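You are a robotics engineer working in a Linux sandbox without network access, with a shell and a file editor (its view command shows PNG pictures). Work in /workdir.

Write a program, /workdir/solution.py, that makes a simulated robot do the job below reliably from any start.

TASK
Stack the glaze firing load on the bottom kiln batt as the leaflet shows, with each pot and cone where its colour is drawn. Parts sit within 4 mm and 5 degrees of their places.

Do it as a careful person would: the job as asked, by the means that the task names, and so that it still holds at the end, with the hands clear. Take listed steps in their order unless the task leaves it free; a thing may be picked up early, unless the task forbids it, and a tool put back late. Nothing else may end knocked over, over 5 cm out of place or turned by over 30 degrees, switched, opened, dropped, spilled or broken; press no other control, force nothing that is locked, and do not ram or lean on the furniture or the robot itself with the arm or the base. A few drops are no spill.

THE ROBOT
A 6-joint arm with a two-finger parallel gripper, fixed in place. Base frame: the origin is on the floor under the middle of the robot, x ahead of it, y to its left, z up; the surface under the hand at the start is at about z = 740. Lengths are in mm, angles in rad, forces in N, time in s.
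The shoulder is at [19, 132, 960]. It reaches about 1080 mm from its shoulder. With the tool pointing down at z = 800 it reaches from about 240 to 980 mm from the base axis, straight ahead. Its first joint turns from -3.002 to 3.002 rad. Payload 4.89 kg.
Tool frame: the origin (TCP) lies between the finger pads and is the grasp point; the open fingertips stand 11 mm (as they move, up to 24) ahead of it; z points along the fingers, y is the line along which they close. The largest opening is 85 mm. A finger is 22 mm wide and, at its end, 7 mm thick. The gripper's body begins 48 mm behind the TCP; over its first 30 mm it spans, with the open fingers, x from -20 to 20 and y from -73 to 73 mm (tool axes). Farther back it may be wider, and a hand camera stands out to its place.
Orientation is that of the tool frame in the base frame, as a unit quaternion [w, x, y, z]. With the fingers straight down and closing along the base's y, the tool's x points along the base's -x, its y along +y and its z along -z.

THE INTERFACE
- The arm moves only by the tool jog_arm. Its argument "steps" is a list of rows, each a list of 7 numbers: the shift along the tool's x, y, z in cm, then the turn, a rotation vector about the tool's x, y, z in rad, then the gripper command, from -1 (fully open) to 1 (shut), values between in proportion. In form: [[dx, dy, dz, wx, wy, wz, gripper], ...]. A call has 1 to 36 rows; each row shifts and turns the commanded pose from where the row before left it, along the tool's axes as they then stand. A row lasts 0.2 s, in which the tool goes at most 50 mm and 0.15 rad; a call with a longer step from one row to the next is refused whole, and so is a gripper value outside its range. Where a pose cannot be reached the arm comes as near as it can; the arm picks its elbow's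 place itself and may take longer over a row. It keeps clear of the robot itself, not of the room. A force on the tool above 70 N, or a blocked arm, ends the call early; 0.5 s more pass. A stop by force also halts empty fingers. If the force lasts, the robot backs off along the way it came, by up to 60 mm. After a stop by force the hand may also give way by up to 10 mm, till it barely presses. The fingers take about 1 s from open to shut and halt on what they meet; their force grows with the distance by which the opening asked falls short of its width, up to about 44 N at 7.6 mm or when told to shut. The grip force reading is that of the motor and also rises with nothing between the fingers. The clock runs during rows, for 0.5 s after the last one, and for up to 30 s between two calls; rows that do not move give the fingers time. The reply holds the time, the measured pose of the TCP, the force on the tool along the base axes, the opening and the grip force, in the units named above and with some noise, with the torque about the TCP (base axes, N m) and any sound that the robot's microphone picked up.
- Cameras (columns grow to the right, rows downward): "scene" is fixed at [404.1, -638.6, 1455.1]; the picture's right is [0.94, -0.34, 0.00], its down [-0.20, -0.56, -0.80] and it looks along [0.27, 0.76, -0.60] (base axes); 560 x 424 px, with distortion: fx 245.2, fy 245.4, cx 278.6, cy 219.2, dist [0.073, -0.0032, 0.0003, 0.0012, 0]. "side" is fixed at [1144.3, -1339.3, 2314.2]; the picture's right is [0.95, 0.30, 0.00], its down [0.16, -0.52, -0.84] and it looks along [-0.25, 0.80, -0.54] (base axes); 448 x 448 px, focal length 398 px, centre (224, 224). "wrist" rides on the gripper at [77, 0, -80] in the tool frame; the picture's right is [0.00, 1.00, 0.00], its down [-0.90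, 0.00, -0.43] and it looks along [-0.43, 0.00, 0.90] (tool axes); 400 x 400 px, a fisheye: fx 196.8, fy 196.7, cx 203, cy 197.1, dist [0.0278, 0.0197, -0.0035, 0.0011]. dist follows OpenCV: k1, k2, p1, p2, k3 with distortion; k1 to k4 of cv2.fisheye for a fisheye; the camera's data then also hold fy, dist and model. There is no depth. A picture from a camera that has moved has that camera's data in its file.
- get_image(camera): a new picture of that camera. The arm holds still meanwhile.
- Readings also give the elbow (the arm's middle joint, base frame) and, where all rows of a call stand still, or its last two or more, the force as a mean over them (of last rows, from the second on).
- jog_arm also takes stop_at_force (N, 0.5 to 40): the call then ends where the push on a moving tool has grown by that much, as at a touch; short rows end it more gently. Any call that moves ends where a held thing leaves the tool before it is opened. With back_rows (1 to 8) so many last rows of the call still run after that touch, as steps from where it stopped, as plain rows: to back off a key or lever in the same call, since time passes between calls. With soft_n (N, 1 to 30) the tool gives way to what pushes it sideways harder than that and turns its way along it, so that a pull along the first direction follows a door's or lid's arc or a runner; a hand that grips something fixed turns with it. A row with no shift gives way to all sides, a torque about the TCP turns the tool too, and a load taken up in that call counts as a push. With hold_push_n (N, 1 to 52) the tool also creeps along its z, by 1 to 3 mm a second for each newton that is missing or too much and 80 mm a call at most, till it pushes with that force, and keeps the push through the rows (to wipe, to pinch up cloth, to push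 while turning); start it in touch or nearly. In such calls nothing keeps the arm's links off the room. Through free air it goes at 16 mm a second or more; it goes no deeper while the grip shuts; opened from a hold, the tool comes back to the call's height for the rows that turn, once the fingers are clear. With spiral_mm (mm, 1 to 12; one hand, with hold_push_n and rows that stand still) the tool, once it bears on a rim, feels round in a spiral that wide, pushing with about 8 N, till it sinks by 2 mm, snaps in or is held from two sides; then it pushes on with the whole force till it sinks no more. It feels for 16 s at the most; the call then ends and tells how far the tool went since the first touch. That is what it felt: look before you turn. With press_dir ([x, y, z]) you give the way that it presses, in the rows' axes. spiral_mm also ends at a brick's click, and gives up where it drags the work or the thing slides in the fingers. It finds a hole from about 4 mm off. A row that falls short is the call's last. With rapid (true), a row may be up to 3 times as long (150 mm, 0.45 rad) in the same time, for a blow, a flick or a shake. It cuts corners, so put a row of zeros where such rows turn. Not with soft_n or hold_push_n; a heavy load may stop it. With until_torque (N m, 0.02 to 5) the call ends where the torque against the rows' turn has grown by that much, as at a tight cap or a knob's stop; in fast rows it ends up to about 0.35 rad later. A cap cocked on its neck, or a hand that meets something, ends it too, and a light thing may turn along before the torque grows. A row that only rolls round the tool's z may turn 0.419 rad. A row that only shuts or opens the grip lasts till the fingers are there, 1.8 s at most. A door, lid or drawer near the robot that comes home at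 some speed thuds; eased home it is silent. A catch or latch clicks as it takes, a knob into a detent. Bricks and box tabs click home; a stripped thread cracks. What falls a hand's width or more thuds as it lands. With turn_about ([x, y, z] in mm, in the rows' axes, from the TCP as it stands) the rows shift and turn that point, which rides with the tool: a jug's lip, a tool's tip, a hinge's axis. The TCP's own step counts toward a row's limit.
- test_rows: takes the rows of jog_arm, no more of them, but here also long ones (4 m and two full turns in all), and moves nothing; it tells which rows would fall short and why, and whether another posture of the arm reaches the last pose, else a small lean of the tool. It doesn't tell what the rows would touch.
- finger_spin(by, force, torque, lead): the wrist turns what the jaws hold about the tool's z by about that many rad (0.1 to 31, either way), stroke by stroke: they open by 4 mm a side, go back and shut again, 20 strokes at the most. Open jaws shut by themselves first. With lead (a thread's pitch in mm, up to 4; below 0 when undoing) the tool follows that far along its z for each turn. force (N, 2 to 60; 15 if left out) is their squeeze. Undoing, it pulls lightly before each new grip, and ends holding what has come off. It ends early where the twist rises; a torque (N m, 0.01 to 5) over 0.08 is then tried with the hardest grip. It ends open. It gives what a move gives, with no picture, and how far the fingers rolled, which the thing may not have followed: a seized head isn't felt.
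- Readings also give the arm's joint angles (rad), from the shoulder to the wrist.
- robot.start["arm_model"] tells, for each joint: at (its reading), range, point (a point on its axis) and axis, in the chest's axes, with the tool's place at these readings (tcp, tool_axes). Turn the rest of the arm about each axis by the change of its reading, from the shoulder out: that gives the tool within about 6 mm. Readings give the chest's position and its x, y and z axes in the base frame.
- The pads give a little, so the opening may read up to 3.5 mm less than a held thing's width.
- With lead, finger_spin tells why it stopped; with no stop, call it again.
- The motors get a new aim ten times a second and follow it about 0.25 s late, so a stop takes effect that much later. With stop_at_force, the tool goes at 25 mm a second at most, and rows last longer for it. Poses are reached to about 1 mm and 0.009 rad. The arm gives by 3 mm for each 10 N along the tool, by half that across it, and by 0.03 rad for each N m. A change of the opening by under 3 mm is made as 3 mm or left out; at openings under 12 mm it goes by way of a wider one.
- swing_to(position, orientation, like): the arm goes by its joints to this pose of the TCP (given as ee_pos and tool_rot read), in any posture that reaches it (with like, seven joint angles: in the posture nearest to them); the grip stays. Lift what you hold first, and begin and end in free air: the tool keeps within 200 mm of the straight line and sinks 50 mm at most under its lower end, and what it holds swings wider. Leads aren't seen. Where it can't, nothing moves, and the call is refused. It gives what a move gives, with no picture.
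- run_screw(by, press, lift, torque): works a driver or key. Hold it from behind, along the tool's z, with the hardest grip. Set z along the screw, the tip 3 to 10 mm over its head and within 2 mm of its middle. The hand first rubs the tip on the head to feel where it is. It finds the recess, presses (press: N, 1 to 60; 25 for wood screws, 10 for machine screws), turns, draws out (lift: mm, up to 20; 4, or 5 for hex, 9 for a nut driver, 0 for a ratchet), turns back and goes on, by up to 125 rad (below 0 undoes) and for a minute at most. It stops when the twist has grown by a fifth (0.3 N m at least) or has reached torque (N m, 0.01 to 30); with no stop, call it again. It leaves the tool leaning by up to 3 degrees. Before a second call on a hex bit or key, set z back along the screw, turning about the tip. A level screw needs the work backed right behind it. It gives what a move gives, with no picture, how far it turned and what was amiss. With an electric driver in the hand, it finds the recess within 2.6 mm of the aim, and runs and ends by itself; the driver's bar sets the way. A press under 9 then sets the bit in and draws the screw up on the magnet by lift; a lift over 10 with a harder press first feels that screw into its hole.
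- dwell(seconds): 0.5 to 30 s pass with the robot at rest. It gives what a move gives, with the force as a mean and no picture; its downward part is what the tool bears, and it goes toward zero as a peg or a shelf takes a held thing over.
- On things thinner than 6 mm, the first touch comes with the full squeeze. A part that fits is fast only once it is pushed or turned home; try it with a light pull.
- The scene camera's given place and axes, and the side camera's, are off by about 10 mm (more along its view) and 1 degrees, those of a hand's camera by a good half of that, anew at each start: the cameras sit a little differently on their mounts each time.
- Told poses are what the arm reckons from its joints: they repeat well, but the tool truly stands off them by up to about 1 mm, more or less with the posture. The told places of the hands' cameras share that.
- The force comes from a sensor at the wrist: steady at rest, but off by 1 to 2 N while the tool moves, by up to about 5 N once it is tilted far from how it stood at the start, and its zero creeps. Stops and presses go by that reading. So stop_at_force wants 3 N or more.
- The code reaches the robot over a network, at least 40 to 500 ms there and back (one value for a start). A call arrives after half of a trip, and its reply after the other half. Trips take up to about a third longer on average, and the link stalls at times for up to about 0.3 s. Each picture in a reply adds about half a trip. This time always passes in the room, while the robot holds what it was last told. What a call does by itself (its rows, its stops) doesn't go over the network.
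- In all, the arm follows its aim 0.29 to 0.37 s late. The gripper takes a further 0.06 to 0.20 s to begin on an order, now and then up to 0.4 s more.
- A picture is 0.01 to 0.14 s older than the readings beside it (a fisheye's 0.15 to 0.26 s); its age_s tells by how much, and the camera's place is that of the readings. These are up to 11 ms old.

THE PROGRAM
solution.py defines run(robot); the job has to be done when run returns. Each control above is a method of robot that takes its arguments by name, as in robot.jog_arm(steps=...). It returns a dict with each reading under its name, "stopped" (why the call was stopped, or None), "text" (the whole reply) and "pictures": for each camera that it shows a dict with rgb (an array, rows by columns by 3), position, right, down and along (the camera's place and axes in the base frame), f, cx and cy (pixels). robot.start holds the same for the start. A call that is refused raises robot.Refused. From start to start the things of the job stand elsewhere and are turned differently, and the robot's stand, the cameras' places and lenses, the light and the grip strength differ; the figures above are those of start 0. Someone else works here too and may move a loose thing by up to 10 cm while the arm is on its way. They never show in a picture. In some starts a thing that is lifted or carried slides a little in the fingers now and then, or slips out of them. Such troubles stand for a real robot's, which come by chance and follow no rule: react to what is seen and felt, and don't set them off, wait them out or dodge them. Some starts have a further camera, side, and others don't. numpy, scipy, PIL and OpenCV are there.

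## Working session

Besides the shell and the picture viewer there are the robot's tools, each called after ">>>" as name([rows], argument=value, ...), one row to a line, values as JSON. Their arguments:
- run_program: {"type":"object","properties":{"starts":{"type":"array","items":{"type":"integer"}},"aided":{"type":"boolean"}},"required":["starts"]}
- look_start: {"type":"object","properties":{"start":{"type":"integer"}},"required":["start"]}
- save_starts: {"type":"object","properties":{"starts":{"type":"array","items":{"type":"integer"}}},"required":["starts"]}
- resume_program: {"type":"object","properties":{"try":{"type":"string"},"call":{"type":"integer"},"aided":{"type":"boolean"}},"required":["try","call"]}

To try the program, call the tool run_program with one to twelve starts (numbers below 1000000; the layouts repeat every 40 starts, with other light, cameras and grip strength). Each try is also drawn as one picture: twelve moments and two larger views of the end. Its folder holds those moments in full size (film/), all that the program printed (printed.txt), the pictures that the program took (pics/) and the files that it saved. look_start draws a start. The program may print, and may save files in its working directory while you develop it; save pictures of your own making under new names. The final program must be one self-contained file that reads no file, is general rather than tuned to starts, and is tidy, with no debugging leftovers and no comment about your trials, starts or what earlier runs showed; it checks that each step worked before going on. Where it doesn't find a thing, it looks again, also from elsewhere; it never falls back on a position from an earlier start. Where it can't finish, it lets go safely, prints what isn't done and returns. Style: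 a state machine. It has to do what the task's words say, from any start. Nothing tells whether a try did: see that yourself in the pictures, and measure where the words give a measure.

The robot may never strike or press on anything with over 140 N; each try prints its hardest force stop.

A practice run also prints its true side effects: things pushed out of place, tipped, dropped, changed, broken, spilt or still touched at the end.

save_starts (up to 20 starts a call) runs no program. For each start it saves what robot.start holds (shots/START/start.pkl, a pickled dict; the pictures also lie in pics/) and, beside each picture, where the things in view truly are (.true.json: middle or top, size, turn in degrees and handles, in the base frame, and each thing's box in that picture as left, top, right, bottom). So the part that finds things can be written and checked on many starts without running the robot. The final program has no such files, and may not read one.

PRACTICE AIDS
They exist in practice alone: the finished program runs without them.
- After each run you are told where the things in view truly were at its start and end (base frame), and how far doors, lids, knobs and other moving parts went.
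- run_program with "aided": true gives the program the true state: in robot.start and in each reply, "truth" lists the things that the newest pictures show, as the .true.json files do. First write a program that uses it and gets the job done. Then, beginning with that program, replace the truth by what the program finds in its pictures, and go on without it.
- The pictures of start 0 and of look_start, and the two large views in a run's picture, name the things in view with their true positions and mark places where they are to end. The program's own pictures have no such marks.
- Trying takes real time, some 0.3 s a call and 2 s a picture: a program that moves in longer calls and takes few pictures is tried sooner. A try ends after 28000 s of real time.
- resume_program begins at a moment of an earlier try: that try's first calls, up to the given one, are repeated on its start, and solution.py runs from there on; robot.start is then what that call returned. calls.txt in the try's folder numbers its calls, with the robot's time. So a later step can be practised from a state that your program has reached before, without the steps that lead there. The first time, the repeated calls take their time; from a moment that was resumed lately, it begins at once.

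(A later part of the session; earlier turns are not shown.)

```bash
cd /workdir; cat src/k_job.py
```

```text
from j_bench import *
# ---------------------------------------------------------------- the job

OVERVIEW_HEIGHT, OVERVIEW_REACH = 1130.0, 640.0
OVERVIEW_TURNS = np.radians([(-15, 90), (20, 90), (55, 90), (40, -90), (5, -90), (-25, -90)])
SURVEY_AIMS = [(-440, -150), (-420, -290), (-280, -290), (-290, -150), (-140, -290),
               (140, -290), (280, -290), (290, -150), (420, -290), (440, -150)]
HOVER, SQUEEZE, TOUCH, PUSH = 70.0, 7.0, 4.0, 10.0
PROBES = np.vstack([np.zeros((2, 3)), ring(1.1, 0, count=6), ring(2.1, 0, count=10)])
MOST_TROUBLES, MOST_SURVEYS = 30, 7


class State(Enum):
    OVERVIEW, CALIBRATE, READ, SURVEY, CHOOSE, LOCATE, PICK, CARRY, PLACE, CHECK = range(10)
    INSPECT, SEEK, RECOVER, PUT_BACK, FINISH, END = range(10, 16)


class Move:
    """A part's way to its place or, without one, to a spot where it is put aside."""

    def __init__(self, part, place, goal, grip, tool):
        self.part, self.place, self.goal, self.grip, self.tool = part, place, goal, grip, tool
        self.hold, self.slides = grip.hold, 0

    @property
    def sinks(self):
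        return self.place.sinks if self.place else 0.0


class Job:
    """The state machine. Each state is a method that returns the next state."""

    def __init__(self, robot):
        self.arm, self.bench, self.move = Arm(robot), None, None
        self.views, self.shunned = [], []
        self.troubles, self.surveys, self.inspected = 0, 0, None
        self.amiss, self.just_searched = None, False

    def run(self):
        state = State.OVERVIEW
        while state is not State.END:
            note("==", state.name)  #dev
            try:
                state = getattr(self, state.name.lower())()
            except Trouble as trouble:
                print(f"{state.name.lower()}: {trouble}")
                self.troubles += 1
                if state is State.FINISH:
                    state = State.END
                else:
                    state = State.RECOVER if self.troubles < MOST_TROUBLES + 4 else State.FINISH

    # ---- helpers

    @property
    def held(self):
        return self.move.part if self.move and self.move.part.held else None

    @property
    def grip_holds(self):
        return self.arm.width > self.arm.opening + 2.0

    def check_grip(self):
        if not self.grip_holds:
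            raise Trouble(f"the {self.move.part.kind.name} has left the fingers")

    def travel(self, goal, opening=None):
        """Go to a pose by a clear way; the fingers may change their opening meanwhile."""
        arm, held = self.arm, self.held
        route = find_route(arm.tool, goal, Room(self.bench.obstacles(held)), max(arm.width, opening or 0),
                           held and (held.shape, self.move.hold))
        if route is None:
            raise Trouble("there is no clear way")
        arm.opening = opening or arm.opening
        arm.follow(route)

    def look_at(self, point, distance, seen_from=(), facing=None):
        """A view of a point, or None if there is no place to look from."""
        pose = find_vantage(self.arm, point, distance, self.bench.obstacles(), seen_from, facing)
        if pose is None:
            return None
        self.travel(pose, 85)
        return self.arm.look()

    def look_round(self, point, distance, count):
        views = []
        for _ in range(count):
            views += filter(None, [self.look_at(point, distance, [view.place.p for view in views])])
        if not views:
            raise Trouble("there is no place to look from")
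        return views

    def sight_base(self, view):
        """Bring the goal up to date with where its base stands."""
        move, bench = self.move, self.bench
        if move.place:
            if not bench.track(bench.only(move.place.base), [view]):
                self.amiss = move.goal.p
                raise Trouble(f"the {move.place.base.name} isn't where it was")
            move.goal = bench.goal(move.place)

    def sight_load(self):
        """Look where the held part sits in the fingers. Returns whether it has kept its place there."""
        move, view = self.move, self.arm.look()
        self.check_grip()
        part, expected = move.part, view.tool @ move.hold
        seen = find_in_hand(part, view, move.hold)
        note("in hand", seen.give is FIRM, view.tool.to_local(seen.centre) - move.hold.to_world(part.shape.middle), (view.tool.R.T @ rotvec(seen.pose.R @ expected.R.T))[1] * 57.3, seen.support, seen.seen, self.arm.width)  #dev
        part.pose, move.hold = seen.pose, view.tool.inv() @ seen.pose
        self.sight_base(view)
        snap(view, [part] + ([self.bench.only(move.place.base)] if move.place else []), self.bench.things())  #dev
        shift, swing = apart(expected, seen.pose)
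        return shift < 5 and swing < 0.08

    def setting(self):
        """The tool pose that sets the held part at its goal."""
        move = self.move
        return stood_at(move.part.kind, self.arm.tool @ move.hold, move.goal) @ move.hold.inv()

    def offset(self):
        """From the goal to where the held part is."""
        return (self.arm.tool @ self.move.hold).p - self.move.goal.p

    # ---- getting to know the bench

    def overview(self):
        arm = self.arm
        arm.line(arm.tool.shifted(max(0.0, OVERVIEW_HEIGHT - arm.tool.p[2]) * UP), 1.0, 0)
        for azimuth, turn in OVERVIEW_TURNS + 0.15 * self.troubles:
            spot = (ARM_FOOT + OVERVIEW_REACH * heading(azimuth))[:2]
            arm.follow(swing(arm.tool, Pose(tool_rotation(azimuth + turn), [*spot, OVERVIEW_HEIGHT])))
            self.views.append(arm.look())
        plates = find_plates(self.views, arm.camera)
        if plates is None:
            raise Trouble("the batt and the shelf weren't found")
        arm.camera.calibrated = True
        for view in self.views:
            view.forget()
        leaflet = find_leaflet(self.views, plates)
        if leaflet is None:
            raise Trouble("the leaflet wasn't found")
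        self.bench = Bench(plates, leaflet)
        note("plates", plates[0].pose, plates[1].pose, leaflet.pose, plates[0].support, plates[1].support, leaflet.support)  #dev
        return State.CALIBRATE

    def calibrate(self):
        plates, camera = self.bench.plates(), self.arm.camera
        self.views += self.look_round(plates[0].centre, 200, 4)
        fit(plates, self.views, (4, 3, 2), others=[self.bench.leaflet], camera=camera)
        for plate in plates:
            reseat(plate, nearest_views(self.views, plate.centre, 5))
        fit(plates, self.views, (3, 2, 1.5, 1.5), others=[self.bench.leaflet], camera=camera)
        fit([self.bench.leaflet], self.views)
        camera.cast = colour_cast(plates, self.views)
        for view in self.views:
            view.forget()
        note("plates", plates[0].pose, plates[1].pose, self.bench.leaflet.pose, plates[0].support, plates[1].support, self.arm.camera.error * [1, 1, 1, 57, 57, 57], camera.cast)  #dev
        return State.READ

    def read_spots(self, spots, half_width, seen_from):
        """The colours at spots of the leaflet, in a close view of their own."""
        leaflet = self.bench.leaflet
        for _ in range(2):
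            view = self.look_at(leaflet.pose.to_world((*np.mean(spots, 0), 0)), 200, seen_from, leaflet.pose.R[:, 2])
            if view:
                seen_from.append(view.place.p)
                page = Body(LEAFLET, leaflet.pose, NEARLY)
                fit([page], [view])
                snap(view, [page], [])  #dev
                colours = drawn_colours(view, page, spots, half_width)
                if colours is not None and page.support > 0.3:
                    return colours
        raise Trouble("the leaflet can't be seen well")

    def read(self):
        lower_eyes, upper_eyes = [], []
        for _ in range(3):
            lower = self.read_spots(DRAWN_LOWER_POTS, 3.0, lower_eyes)
            upper = self.read_spots(DRAWN_UPPER_POTS + DRAWN_CONES, 0.7, upper_eyes)
            pots, cones = name_pots(np.vstack([lower, upper[:2]]), self.arm.camera.cast), name_cones(upper[2:])
            note("read", pots, cones, upper[2:])  #dev
            if pots and cones:
                self.bench.places = places_for(pots, cones)
                return State.SURVEY
        raise Trouble("the leaflet's colours aren't plain")

    def survey(self):
        """Look over the whole bench; each time from a little elsewhere."""
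        bench, views, first = self.bench, [], not self.bench.fixtures
        aside = (0, 130, -40, 60)[self.surveys % 4]
        self.surveys += 1
        for x, y in SURVEY_AIMS:
            point = bench.area.to_world((x + np.sign(x) * max(aside, 0), y + aside, BOARD_Z))
            views += filter(None, [self.look_at(point, 270, [view.place.p for view in views[-2:]])])
        frame, size = bench.area @ flat_pose(0, -180, 0), (1200, 720)
        if first:
            views, self.views = views + self.views, []
            fit(bench.plates(), views, others=[bench.leaflet], camera=self.arm.camera)
            note("camera", self.arm.camera.error * [1, 1, 1, 57, 57, 57], *[p.pose for p in bench.plates()])  #dev
            bench.boards = find_boards(views, frame, size, bench.things())
            bench.fixtures = [Body(BATTENS, bench.only(SHELVES).pose)]
            note("boards", *[(b.pose, b.support) for b in bench.boards])  #dev
        else:
            frame, size = bench.area @ flat_pose(0, -50, 0), (1400, 1000)
        bench.scan(views, frame, size)
        if first:
            bench.add_rack()
        return State.CHOOSE

    def seek(self):
        """Look closely round the spot where something is amiss; over the whole bench if that doesn't clear it up."""
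        bench = self.bench
        point = np.array([*self.amiss[:2], max(bench.floors(self.amiss, 0)) + 15])
        self.troubles += 1
        views = self.look_round(point, 250, 3)
        if any(plate.kind is BATTS and plate.beside(point) < 70 for plate in bench.plates()):
            bench.review(views)
        bench.scan(views, flat_pose(*point[:2], 0), (380, 380))
        self.amiss, self.just_searched = None, True
        return State.SURVEY if bench.lacking() and self.surveys < 4 else State.CHOOSE

    # ---- moving one part

    def choose(self):
        bench = self.bench
        if self.troubles > MOST_TROUBLES:
            return State.FINISH
        places = bench.open_places()
        step = places[0].step if places else np.inf
        pairs = [(place, part) for place in places for part in bench.loose() if place.takes(part)]
        if (places and not pairs) or not any(plate.kind is BATTS for plate in bench.plates()):
            return State.SURVEY if self.surveys < MOST_SURVEYS else State.FINISH
        for place, part in pairs:
            if part.give is STANDING and sits_at(part, bench.goal(place), 2.0):
                bench.fill(place, part)
                return State.CHOOSE
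        if step in (SHELF_STEP, np.inf) and self.inspected != step:
            self.inspected = step
            return State.INSPECT
        if not places:
            return State.FINISH
        pairs.sort(key=lambda pair: self.urgency(*pair))
        blockers = [bench.blockers(part, bench.goal(place)) for place, part in pairs]
        self.move = (self.direct_move([pair for pair, others in zip(pairs, blockers) if not others])
                     or (self.move_aside(blockers[0][0]) if blockers[0] else self.move_aside(*pairs[0][::-1])))
        if not self.move:
            self.amiss = pairs[0][1].centre
            raise Trouble(f"there is no grip for {pairs[0][0]}")
        return State.LOCATE

    def urgency(self, place, part):
        """Parts that lie on the batt come first, then upright ones, and of those the nearest."""
        on_batt = self.bench.only(BATTS).beside(part.centre) < 0
        return not on_batt, part.pose.tilt > 0.7, np.linalg.norm(part.pose.p - self.bench.goal(place).p)

    def direct_move(self, pairs):
        """An easy move of one of the parts to its place, else the least hard one, else None."""
        best = (np.inf, None)
        for place, part in pairs:
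            goal = self.bench.goal(place)
            cost, grip, tool = plan_move(part, goal, self.bench.obstacles(part), self.shunned)
            note("plan", place, part.pose, cost, grip and (grip.sort, grip.slant), tool and joints_for(tool))  #dev
            if cost < best[0]:
                best = cost, Move(part, place, goal, grip, tool)
            if cost < 5:
                break
        return best[1]

    def move_aside(self, part, place=None):
        """A move that gets a part out of the way, or to a spot from which it can go to its place. Else None."""
        best, others = (np.inf, None), self.bench.obstacles(part)
        for pose in self.bench.resting_poses(part):
            cost, grip, tool = plan_move(part, pose, others, self.shunned)
            if cost < best[0]:
                cost += min(plan_move(part.copy(pose), self.bench.goal(place), others)[0], 20.0) if place else 0.0
                note("plan aside", pose, cost, (grip.sort, grip.slant))  #dev
                if cost < best[0]:
                    best = cost, Move(part, None, pose, grip, tool)
            if best[0] < 7:
                break
        return best[1]

    def locate(self):
        """From above the part, see that it and its neighbours are still there, and aim exactly."""
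        move, bench = self.move, self.bench
        part, hover = move.part, move.tool.shifted(HOVER * UP)
        self.amiss = part.centre
        self.travel(hover, 85 if Room(bench.obstacles()).tightness(hover, 85) < 2 else move.grip.opening)
        view = self.arm.look()
        seen = settle(part.copy(give=standing_give(part)), [view], bench.things(part))
        found = seen.support > 0.35 and np.linalg.norm(seen.centre - part.centre) < 5
        shares = [colour_inside(other, [view], bench.things(other)) for other in bench.loose()
                  if np.linalg.norm(other.centre - part.centre) < 170]
        moved = any(len(share) > 25 and np.mean(share) < 0.15 for share in shares)
        note("locate", seen.centre - part.centre, seen.support, seen.match, seen.seen, [np.mean(s) for s in shares if len(s) > 25])  #dev
        snap(view, [seen], bench.things(part))  #dev
        if (moved or not found) and not (self.just_searched and seen.support > 0.2):
            return State.SEEK
        if found:
            pose = stood_at(part.kind, part.pose, seen.pose)
            move.tool, part.pose = pose @ part.pose.inv() @ move.tool, pose
        self.just_searched = False
        return State.PICK

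    def pick(self):
        move, arm = self.move, self.arm
        part, arm.opening = move.part, move.grip.opening
        self.shunned.append(move.grip)
        arm.line(move.tool.shifted((HOVER - 10) * UP), still=1)
        arm.feel([move.tool.shifted((HOVER - 20) * UP), move.tool], 6.0)
        if arm.tool.p[2] > move.tool.p[2] + 3:
            raise Trouble(f"the hand didn't get down to the {part.kind.name}")
        arm.set_opening(move.grip.width - SQUEEZE)
        note("gripped", move.tool.inv() @ arm.tool, arm.force, arm.width, arm.grip_force)  #dev
        if not -4.5 < arm.width - move.grip.width < 2.5 + 4 * bool(move.grip.slant):
            raise Trouble(f"the fingers shut to {arm.width:.0f} mm on the {part.kind.name}")
        move.hold = move.grip.hold.shifted(arm.tool.to_local(move.tool.p) * [1, 0, 1])
        if arm.feel([arm.tool.shifted(20 * UP)], 20.0) and self.grip_holds:
            arm.feel([move.tool], TOUCH)
            raise Trouble(f"the {part.kind.name} is caught")
        part.held, self.amiss = True, None
        self.shunned.pop()
        self.check_grip()
        arm.line(arm.tool.shifted((HOVER - 20) * UP), still=0)
        return State.CARRY

    def carry(self):
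        move = self.move
        _, tool = best_setting(move.part.kind, move.goal, move.grip, Room(self.bench.obstacles(move.part)),
                               move.hold, self.arm.joints[5])
        if tool is None:
            raise Trouble(f"the {move.part.kind.name} can't be set down in this grip")
        self.check_grip()
        self.travel(tool.shifted((move.sinks + 32) * UP))
        self.check_grip()
        return State.PLACE

    def place(self):
        move, arm = self.move, self.arm
        if not self.sight_load() and move.slides < 3:
            move.slides += 1
            return State.CARRY
        if move.sinks > 7:
            self.insert()
        else:
            tool = self.setting()
            arm.line(tool.shifted((move.sinks + 18) * UP), still=0)
            arm.feel([tool.shifted((move.sinks + 6) * UP), tool.shifted(-6 * UP)], TOUCH, 10)
            note("touch", bool(arm.stopped), self.offset(), arm.force)  #dev
            self.check_grip()
            if self.offset()[2] > 2.5 and move.slides < 2:
                move.slides += 1
                arm.line(arm.tool.shifted(12 * UP))
                return State.PLACE
            if self.offset()[2] > 10:
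                raise Trouble(f"the {move.part.kind.name} met something on its way down")
        pose = arm.tool @ move.hold
        arm.set_opening(move.grip.width + RELEASE)
        move.part.held, move.part.pose = False, pose.shifted((move.goal.p[2] - pose.p[2]) * UP)
        self.amiss = move.part.centre
        arm.line(arm.tool.shifted(HOVER * UP))
        return State.CHECK

    def insert(self):
        """Lower the part into or over its seat; where it meets the rim, look again and probe round the spot."""
        move, arm = self.move, self.arm
        for index, probe in enumerate(PROBES):
            if index < 2 or index % 6 == 2:
                arm.line(self.setting().shifted((move.sinks + 6) * UP))
                self.sight_load()
                if apart(arm.tool, self.setting())[1] > 0.012:
                    arm.line(self.setting().shifted((move.sinks + 6) * UP), still=1)
            for _ in range(3):
                shift = probe + (move.sinks + 3) * UP - self.offset()
                if np.linalg.norm(shift[:2]) < 0.45:
                    break
                arm.jog([arm.tool.shifted(max(shift[2], 0) * UP), arm.tool.shifted(shift)], 1)
            arm.feel([arm.tool.shifted(-(self.offset()[2] + 5) * UP)], TOUCH if move.part.kind is CONES else PUSH, 30)
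            note("probe", index, bool(arm.stopped), self.offset(), arm.force)  #dev
            self.check_grip()
            if self.offset()[2] < 2.5:
                return
            arm.jog([arm.tool.shifted(max(2.0, move.sinks + 3 - self.offset()[2]) * UP)])
        raise Trouble(f"the {move.part.kind.name} doesn't go home")

    def check(self):
        """See that the part that was let go stands where it should."""
        move, bench = self.move, self.bench
        part, view = move.part, self.arm.look()
        self.sight_base(view)
        seen = settle(part.copy(stood_at(part.kind, part.pose, move.goal), STANDING), [view], bench.things(part))
        note("check", move.goal.inv() @ seen.pose, seen.support, seen.seen)  #dev
        snap(view, [seen], bench.things(part))  #dev
        if seen.support < 0.35:
            return State.SEEK
        part.pose, part.give, self.amiss = seen.pose, STANDING if seen.pose.tilt < 0.1 else LOOSE, None
        if move.place:
            move.place.tries += 1
            if sits_at(part, move.goal, min(2.0 + 0.4 * move.place.tries, MOST_SHIFT)):
                bench.fill(move.place, part)
                return State.CHOOSE
        self.troubles += 1
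        return State.CHOOSE

    def inspect(self):
        """Look the load over, before the shelf hides its lower level and at the end."""
        self.amiss = self.bench.only(BATTS).centre + (20 if self.inspected == SHELF_STEP else 95) * UP
        if not self.bench.review(self.look_round(self.amiss, 220, 3)):
            self.inspected = None
            return State.SEEK
        self.amiss = None
        return State.CHOOSE

    # ---- when things go wrong, and the end

    def recover(self):
        """Get the hand free and clear, then look at what is amiss."""
        arm, move, held = self.arm, self.move, self.held
        if not (self.bench and self.bench.places):
            return State.FINISH if self.troubles > 3 else State.READ if self.bench else State.OVERVIEW
        if held and self.grip_holds:
            arm.line(arm.tool.shifted(20 * UP), still=0)
            if move.place:
                self.shunned.append(move.grip)
                held.pose, self.inspected = arm.tool @ move.hold, None
                room = Room(self.bench.obstacles(held))
                for goal in self.bench.resting_poses(held):
                    if best_setting(held.kind, goal, move.grip, room, move.hold)[1] is not None:
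                        move.place, move.goal = None, goal
                        return State.CARRY
            return State.PUT_BACK
        if held:
            self.amiss = arm.tool.p
            self.bench.forget(held)
        self.move = None
        if move:
            arm.set_opening(max(arm.opening, move.grip.opening))
            arm.line(arm.tool.shifted(np.clip(move.tool.p[2] + HOVER - arm.tool.p[2], 25, HOVER) * UP), still=0)
        return State.CHOOSE if self.amiss is None else State.SEEK

    def put_back(self):
        """Set the held part down where it came from."""
        arm, move = self.arm, self.move
        self.travel(move.tool.shifted(40 * UP))
        arm.feel([move.tool.shifted(-3 * UP)], TOUCH, 15)
        move.part.pose = arm.tool @ move.hold
        arm.set_opening(move.grip.opening)
        move.part.held, self.amiss = False, move.part.centre
        arm.line(arm.tool.shifted(HOVER * UP), still=0)
        return State.SEEK

    def finish(self):
        """Say what isn't done, let go of what may still be held, and take the hand clear."""
        arm, places = self.arm, self.bench.places if self.bench else []
        for place in places:
            if not place.part:
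                print("Not done:", place)
        if not places:
            print("Not done: nothing was stacked.")
        if self.held:
            arm.feel([Pose(arm.tool.R, [*arm.tool.p[:2], TABLE_Z])], TOUCH)
            arm.set_opening(self.move.grip.opening)
        arm.line(raised(arm.tool, OVERVIEW_HEIGHT - 80) or arm.tool, 1.0)
        if places and all(place.part for place in places):
            print("The load is stacked.")
        return State.END


def run(robot):
    Job(robot).run()
```

```bash
cd /workdir; cat src/j_bench.py src/i_arm.py
```

```text
from i_arm import *
# ---------------------------------------------------------------- what is known of the bench

KIT = ([(BATTS, "white", 1), (SHELVES, "white", 1)] + [(POTS, colour, 1) for colour in POT_COLOURS]
       + [(HOLDERS, "terracotta", 1), (SETTERS, "white", 3), (PROPS, "white", 3)]
       + [(CONES, colour, 1) for colour in ("red", "white", "grey")])
SHELF_STEP = 5
STANDING = np.array([8, 8, 0.02, 1e-4, 1e-4, 0.2])
STEADY = np.array([1.0, 1.0, 0.02, 1e-4, 1e-4, 0.006])
NEARLY = np.array([8, 8, 0.5, 0.02, 0.02, 0.2])
MOST_SHIFT, MOST_TURN = 3.3, np.radians(4.0)


class Place:
    """Where a part of the load belongs, on the base that bears it; it sinks so far into or over that."""

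    def __init__(self, step, kind, colour, base, spot, height, sinks=0.0):
        self.step, self.kind, self.colour, self.base = step, kind, colour, base
        self.offset, self.sinks = flat_pose(*spot, height), sinks
        self.part, self.seat, self.tries = None, None, 0

    def __str__(self):
        return f"step {self.step}: {self.colour} {self.kind.name} at {self.offset.p[:2].tolist()} on the {self.base.name}"

    def takes(self, part):
        return part.kind is self.kind and part.colour == self.colour

    def rests_on(self, other):
        return self.base is other.kind or (self.kind is POTS and other.kind is SETTERS and self.base is BATTS
                                           and np.allclose(self.offset.p[:2], other.offset.p[:2]))


def places_for(pots, cones):
    """The leaflet's steps, given the colours that it shows."""
    return ([Place(2, SETTERS, "white", BATTS, spot, BATT_THICK) for spot in SETTER_SPOTS]
            + [Place(3, POTS, colour, BATTS, spot, BATT_THICK + SETTER_FLOOR, 6) for colour, spot in zip(pots, SETTER_SPOTS)]
            + [Place(4, PROPS, "white", BATTS, spot, BATT_THICK, 9) for spot in STUD_SPOTS]
            + [Place(SHELF_STEP, SHELVES, "white", BATTS, (0, 0), BATT_THICK + PROP_HEIGHT, 7.5)]
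            + [Place(6, POTS, colour, SHELVES, spot, SHELF_THICK) for colour, spot in zip(pots[3:], SHELF_POT_SPOTS)]
            + [Place(7, HOLDERS, "terracotta", SHELVES, HOLDER_SPOT, SHELF_THICK)]
            + [Place(8, CONES, colour, HOLDERS, spot, HOLDER_FLOOR, 12) for colour, spot in zip(cones, CONE_SPOTS)])


def stood_at(kind, pose, goal):
    """The pose at the goal that a part of this kind gets to with the least turning."""
    upright = Pose(rot(unit(np.cross(pose.R[:, 2], goal.R[:, 2])) * angle_between(pose.R[:, 2], goal.R[:, 2])) @ pose.R)
    turn = (goal.inv() @ upright).yaw
    return goal @ flat_pose(0, 0, 0, turn if kind.period == ROUND else turn - wrap(turn, kind.period))


def sits_at(part, goal, most_shift=MOST_SHIFT):
    shift, turn = apart(part.pose, stood_at(part.kind, part.pose, goal))
    return shift < most_shift and turn < MOST_TURN


def standing_give(part):
    return STANDING if part.give is STANDING else NEARLY


class Bench:
    """The things found so far, and the places of the load."""

    def __init__(self, plates, leaflet):
        self.parts, self.leaflet, self.boards, self.fixtures, self.places = list(plates), leaflet, [], [], []
        self.area = flat_pose(*leaflet.pose.p[:2], 0, leaflet.pose.yaw)

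    # ---- what is where

    def only(self, kind):
        return next(part for part in self.parts if part.kind is kind)

    def plates(self):
        return [part for part in self.parts if part.kind in (BATTS, SHELVES)]

    def things(self, but=None):
        """What may stand in the way of a look."""
        return [body for body in [self.leaflet, *self.parts] if body is not but]

    def obstacles(self, but=None):
        return self.things(but) + self.boards + self.fixtures

    def place_of(self, part):
        return next((place for place in self.places if place.part is part), None)

    def loose(self):
        return [part for part in self.parts if part.kind is not BATTS and not part.held and not self.place_of(part)]

    def open_places(self):
        """The empty places of the first step that isn't done."""
        empty = [place for place in self.places if not place.part]
        return [place for place in empty if place.step == empty[0].step]

    def lacking(self):
        counts = [(kind, colour, count - sum(part.kind is kind and part.colour == colour for part in self.parts))
                  for kind, colour, count in KIT]
        return [entry for entry in counts if entry[2] > 0]

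    def goal(self, place):
        """Where a place lies; the shelf goes by where the props really stand."""
        props = [other.seat.p - other.offset.p for other in self.places if other.kind is PROPS and other.part]
        shift = np.mean(props, axis=0) * [1, 1, 0] if props and place.kind is SHELVES else 0.0
        return self.only(place.base).pose @ place.offset.shifted(shift)

    def floors(self, point, margin):
        """The heights that a loose part within a margin of a point may stand at."""
        plates = [plate for plate in self.plates() if plate.beside(point) < margin]
        covered = any(slab.beside(point) < -margin for slab in plates + self.boards)
        boarded = len(self.boards) < 2 or any(board.beside(point) < margin for board in self.boards)
        return [TABLE_Z] * (not covered) + [BOARD_Z] * boarded + [plate.top for plate in plates]

    def blockers(self, part, goal):
        """The loose parts that lie on a part or take up the room at its goal."""
        others = [(other, other.pose.to_world(other.shape.skin)) for other in self.loose() if other is not part]
        column = [Body(part.shape, goal.shifted(rise * UP)) for rise in (30, 0, -25, -50)]
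        return [other for other, skin in others
                if (other.bottom > part.bottom + 2 and part.gap(skin).min() < 1.5)
                or any(body.gap(skin).min() < 2 for body in column)]

    # ---- keeping the record

    def fill(self, place, part):
        goal = self.goal(place)
        part.pose = part.pose @ flat_pose(0, 0, 0, goal.yaw - stood_at(part.kind, part.pose, goal).yaw)
        place.part, place.seat = part, self.only(place.base).pose.inv() @ part.pose

    def vacate(self, place):
        """The place's part, and all that it bears, count as loose again."""
        place.part = None
        for other in self.places:
            if other.part and other.rests_on(place):
                self.vacate(other)

    def shift(self, part, pose):
        """Note a part's new pose; what it bears goes along."""
        part.pose = pose
        for place in self.places:
            if place.part and place.base is part.kind:
                self.shift(place.part, pose @ place.seat)

    def forget(self, part):
        """The part's whereabouts are no longer known."""
        for place in self.places:
            if place.part is part or (place.part and place.base is part.kind):
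                self.vacate(place)
        self.parts.remove(part)

    def add_rack(self):
        """The rack shows by the row of cones that it holds."""
        feet = np.array([part.pose.p for part in self.loose() if part.kind is CONES and part.pose.tilt < 0.2])
        if len(feet) == 3:
            _, spreads, directions = np.linalg.svd(feet[:, :2] - feet[:, :2].mean(0))
            if spreads[1] < 5:
                self.fixtures.append(Body(RACK, flat_pose(*feet.mean(0)[:2], BOARD_Z, np.arctan2(*directions[0, ::-1]))))

    # ---- bringing the record up to date with new views

    def track(self, base, views):
        """Fit a part that bears others anew. Returns whether it is still about where it was."""
        seen = settle(base.copy(give=STANDING if base.kind is HOLDERS else STEADY), views, self.things(base))
        note("track", base.kind.name, base.pose.inv() @ seen.pose, seen.support, seen.seen)  #dev
        if seen.seen > 40 and seen.support > 0.33:
            self.shift(base, seen.pose)
        return seen.seen <= 40 or seen.support > 0.33

    def review(self, views):
        """Fit the batt and the parts on it anew; a part that is off its place counts as loose again."""
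        sound, shelved = True, any(place.part for place in self.places if place.kind is SHELVES)
        if not self.track(self.only(BATTS), views):
            self.forget(self.only(BATTS))
            return False
        for place in self.places:
            if place.part and not (shelved and place.step < SHELF_STEP):
                part, goal = place.part, self.goal(place)
                seen = settle(part.copy(give=STANDING), views, self.things(part))
                note("review", place, goal.inv() @ seen.pose, seen.support, seen.seen)  #dev
                if seen.seen > 60 and seen.support > 0.28 and sits_at(seen, goal):
                    self.shift(part, seen.pose)
                    self.fill(place, part)
                elif seen.seen > 60:
                    self.vacate(place)
                    sound = False
        return sound

    def recheck(self, views, point, radius):
        """Fit the loose parts round a point anew. Those that don't show plainly are forgotten and returned."""
        doubtful = []
        for part in self.loose():
            near = nearest_views(views, part.centre, 4, self.things())
            if near and np.linalg.norm((part.centre - point)[:2]) < radius:
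                seen = polish(part.copy(give=LOOSE), near, self.things(part))
                note("recheck", part.colour, part.kind.name, seen.pose, seen.score, seen.seen)  #dev
                if seen.seen > 50:
                    self.forget(part)
                    seen.views = near
                    if seen.score > SURE and self.best_of([seen], 1):
                        self.add(seen)
                    else:
                        doubtful.append(seen)
        return doubtful

    def add(self, part):
        """Note a part that was found; if it is about upright it is put exactly on its floor, should that fit."""
        options, views, part.views = [part], part.views, []
        for floor in self.floors(part.centre, 15) + self.seats(part):
            if part.pose.tilt < 0.25 and abs(floor - part.pose.p[2]) < 7:
                level = stood_at(part.kind, part.pose, flat_pose(*part.pose.p[:2], floor, part.pose.yaw))
                options.append(refine(part.copy(level, STANDING), views, self.things()))
        self.parts.append(max(options, key=lambda one: one.score * (0.85 if one is part else 1)))
        note("found", part.colour, part.kind.name, self.parts[-1].pose, self.parts[-1].score, self.parts[-1].give is STANDING)  #dev

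    def seats(self, part):
        """The heights of the seats for this sort of part that lie close to it."""
        bases = {other.kind for other in self.parts}
        goals = [self.goal(place).p for place in self.places if place.kind is part.kind and place.base in bases]
        on_battens = [SHELF_REST_Z] * (part.kind is SHELVES)
        return [goal[2] for goal in goals if np.linalg.norm((goal - part.pose.p)[:2]) < 5] + on_battens

    def best_of(self, candidates, count):
        """The surest candidates that rest on something and have their space to themselves."""
        chosen = []
        for part in sorted(candidates, key=lambda one: -one.rank):
            if part.score > FOUND and part.bottom > TABLE_Z - 6 and not any(
                    overlap(part, other) for other in self.things() + chosen):
                if part.bottom < BOARD_Z + 6 or min(Room(self.obstacles()).gaps(part)) < 6:
                    chosen.append(part)
        return chosen[:count]

    def search(self, volume, kind, colour, count, doubtful):
        """Up to count parts of a kind and colour: by their colour and, for small white ones, by their outline."""
        known, floors = self.things(), self.floors(volume.frame.p, volume.xs[-1]) + [SHELF_REST_Z] * (kind is SHELVES)
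        candidates = fit_guesses(volume.guesses(kind, colour, known, floors, count + 2), kind, colour, volume.views, known)
        candidates += [part for part in doubtful if part.kind is kind and part.colour == colour]
        sure = sum(part.score > SURE for part in self.best_of(candidates, count))
        if sure < count and colour == "white" and kind not in (BATTS, SHELVES):
            tiles = [Pose(tile.R, [*tile.p[:2], floor])
                     for tile in volume.tiles(colour, [body for body in known if body not in self.plates()])
                     for floor in self.floors(tile.p, TILE / 2)]
            guesses = outline_guesses(volume.views, tiles, kind, known, count + 4)
            candidates += fit_guesses(guesses, kind, colour, volume.views, known)
            note("outline", kind.name, len(tiles), *[(round(s, 2), p[0]) for s, p in guesses[:4]])  #dev
        note("candidates", colour, kind.name, *[(p.pose, p.support, p.match) for p in candidates if p.score > 0.18])  #dev
        return self.best_of(candidates, count)

    def scan(self, views, frame, size):
        """Check the loose parts on a stretch of the bench, and search it for those that are lacking."""
        doubtful = self.recheck(views, frame.p, max(size) / 2)
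        heights = np.arange(TABLE_Z + 5.5, max(self.floors(frame.p, max(size) / 2)) + 63, 9)
        volume = Volume(views, frame, size, 4, heights)
        for kind, colour, count in self.lacking():
            cones, found = [part for part in self.loose() if part.kind is CONES], []
            if kind is CONES and cones and max(size) > 600:
                around = Volume(views, flat_pose(*cones[0].centre[:2], 0), (280, 280), 4, heights)
                found = self.search(around, kind, colour, count, doubtful)
            for part in found or self.search(volume, kind, colour, count, doubtful):
                self.add(part)

    # ---- room to put a part aside

    def free_spots(self, part):
        """Level spots on the boards or beside them with room for a part and the hand, the best first."""
        room, spots = Room(self.things(part) + self.fixtures), []
        for point in self.area.to_world([(x, y, 0) for x in range(-480, 481, 20) for y in range(-380, -59, 20)]):
            edge = min((board.beside(point) for board in self.boards), default=np.inf)
            point[2] = BOARD_Z if edge < 0 else TABLE_Z
            clearance, reach = room.tree.query(point + 15 * UP)[0], np.linalg.norm((point - ARM_FOOT)[:2])
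            under_plate = any(plate.beside(point) < 0 for plate in self.plates())
            if part.shape.radius < min(abs(edge), clearance - 12) and edge < 100 and 550 < reach < 880 and not under_plate:
                spots.append((abs(reach - 720) / 5 - min(clearance, 110.0) + 30 * (edge > 0), point))
        chosen = []
        for _, point in sorted(spots, key=lambda spot: spot[0]):
            if all(np.linalg.norm(point - other) > 70 for other in chosen):
                chosen.append(point)
        return chosen[:3]

    def resting_poses(self, part):
        """Ways to put a part aside: upright, or else on its side with its top towards the robot."""
        upright, lying = [], []
        for point in self.free_spots(part):
            out = np.arctan2(*(point - ARM_FOOT)[1::-1])
            upright.append(flat_pose(*point, out))
            if part.kind in (POTS, PROPS, CONES, HOLDERS) and part.pose.tilt > 0.7:
                rest = part.kind.rests[1]
                for turn in (0.0, 0.9, -0.9):
                    lying.append(rest.pose(out + np.pi + turn - np.arctan2(rest.R[1, 2], rest.R[0, 2])).shifted(point))
        return upright + lying
from h_plan import *
# ---------------------------------------------------------------- driving the robot


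class Trouble(Exception):
    """A move or a check did not work out."""


class Arm:
    """The robot's controls, in terms of tool poses and openings."""

    def __init__(self, robot):
        self.robot, self.opening = robot, 85.0
        self.read(robot.start)
        self.camera = Camera(robot.start["pictures"]["wrist"], self.tool)

    def read(self, reply):
        self.tool = Pose(rotation_of(reply["tool_rot"]), reply["ee_pos"])
        self.joints = np.delete(reply["joint angles"], 2)
        self.width, self.stopped = float(reply["width"]), reply.get("stopped")
        self.force, self.grip_force = np.array(reply["ft_force"], float), float(reply["finger_force"])  #dev

    def jog(self, poses, still=0, **options):
        """Go through the poses, one a row. Returns why the arm stopped early, or None."""
        poses, command = [*poses, *[poses[-1]] * still], float(np.clip(1 - 2 * self.opening / 85, -1, 1))
        for first in range(0, len(poses), 36):
            chunk = [self.tool, *poses[first:first + 36]]
            rows = [[*(a.to_local(b.p) / 10).tolist(), *rotvec(a.R.T @ b.R).tolist(), command]
                    for a, b in zip(chunk, chunk[1:])]
            try:
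                self.read(self.robot.jog_arm(steps=rows, **options))
            except self.robot.Refused as refusal:
                raise Trouble(f"a move was refused ({refusal})") from refusal
            if self.stopped:
                break
        return self.stopped

    def follow(self, path, pace=1.0, still=3):
        """Run along a path, speeding up and slowing down gently."""
        path = [self.tool, *path]
        rows = np.cumsum([0] + [max(np.divide(apart(a, b), (43 * pace, 0.135 * pace))) + 1e-6
                                for a, b in zip(path, path[1:])])
        count = int(rows[-1]) + 3
        speeds = np.minimum(np.minimum(np.arange(count) + 1, count - np.arange(count)), 3)
        places = np.interp(np.cumsum(speeds) / speeds.sum() * rows[-1], rows, np.arange(len(path)))
        poses = [between(path[int(place)], path[min(int(place) + 1, len(path) - 1)], place % 1) for place in places]
        if self.jog(poses, still):
            raise Trouble(self.stopped)
        if apart(self.tool, path[-1])[0] > 6:
            raise Trouble("the arm fell short of a pose")

    def line(self, goal, pace=0.6, still=3):
        self.follow(straight(self.tool, goal), pace, still)

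    def feel(self, waypoints, force, slow=0.0):
        """Go through waypoints, the last stretch slowly, till the tool meets something. Returns whether it did."""
        poses, end = [], waypoints[-1]
        for a, b in zip([self.tool, *waypoints], waypoints):
            count = int(max(np.divide(apart(a, b), (1.2, 0.01)))) + 1
            poses += [between(a, b, (index + 1) / count) for index in range(count)]
        return bool(self.jog([pose for index, pose in enumerate(poses)
                              if index % 4 == 3 or apart(pose, end)[0] <= slow + 1e-6], stop_at_force=force))

    def set_opening(self, opening):
        if opening != self.opening:
            self.opening = opening
            self.jog([self.tool], 1)

    def look(self):
        picture = self.robot.get_image(camera="wrist")["pictures"]["wrist"]
        self.camera.note(picture, self.tool)
        return View(picture, self.camera, self.width)
```

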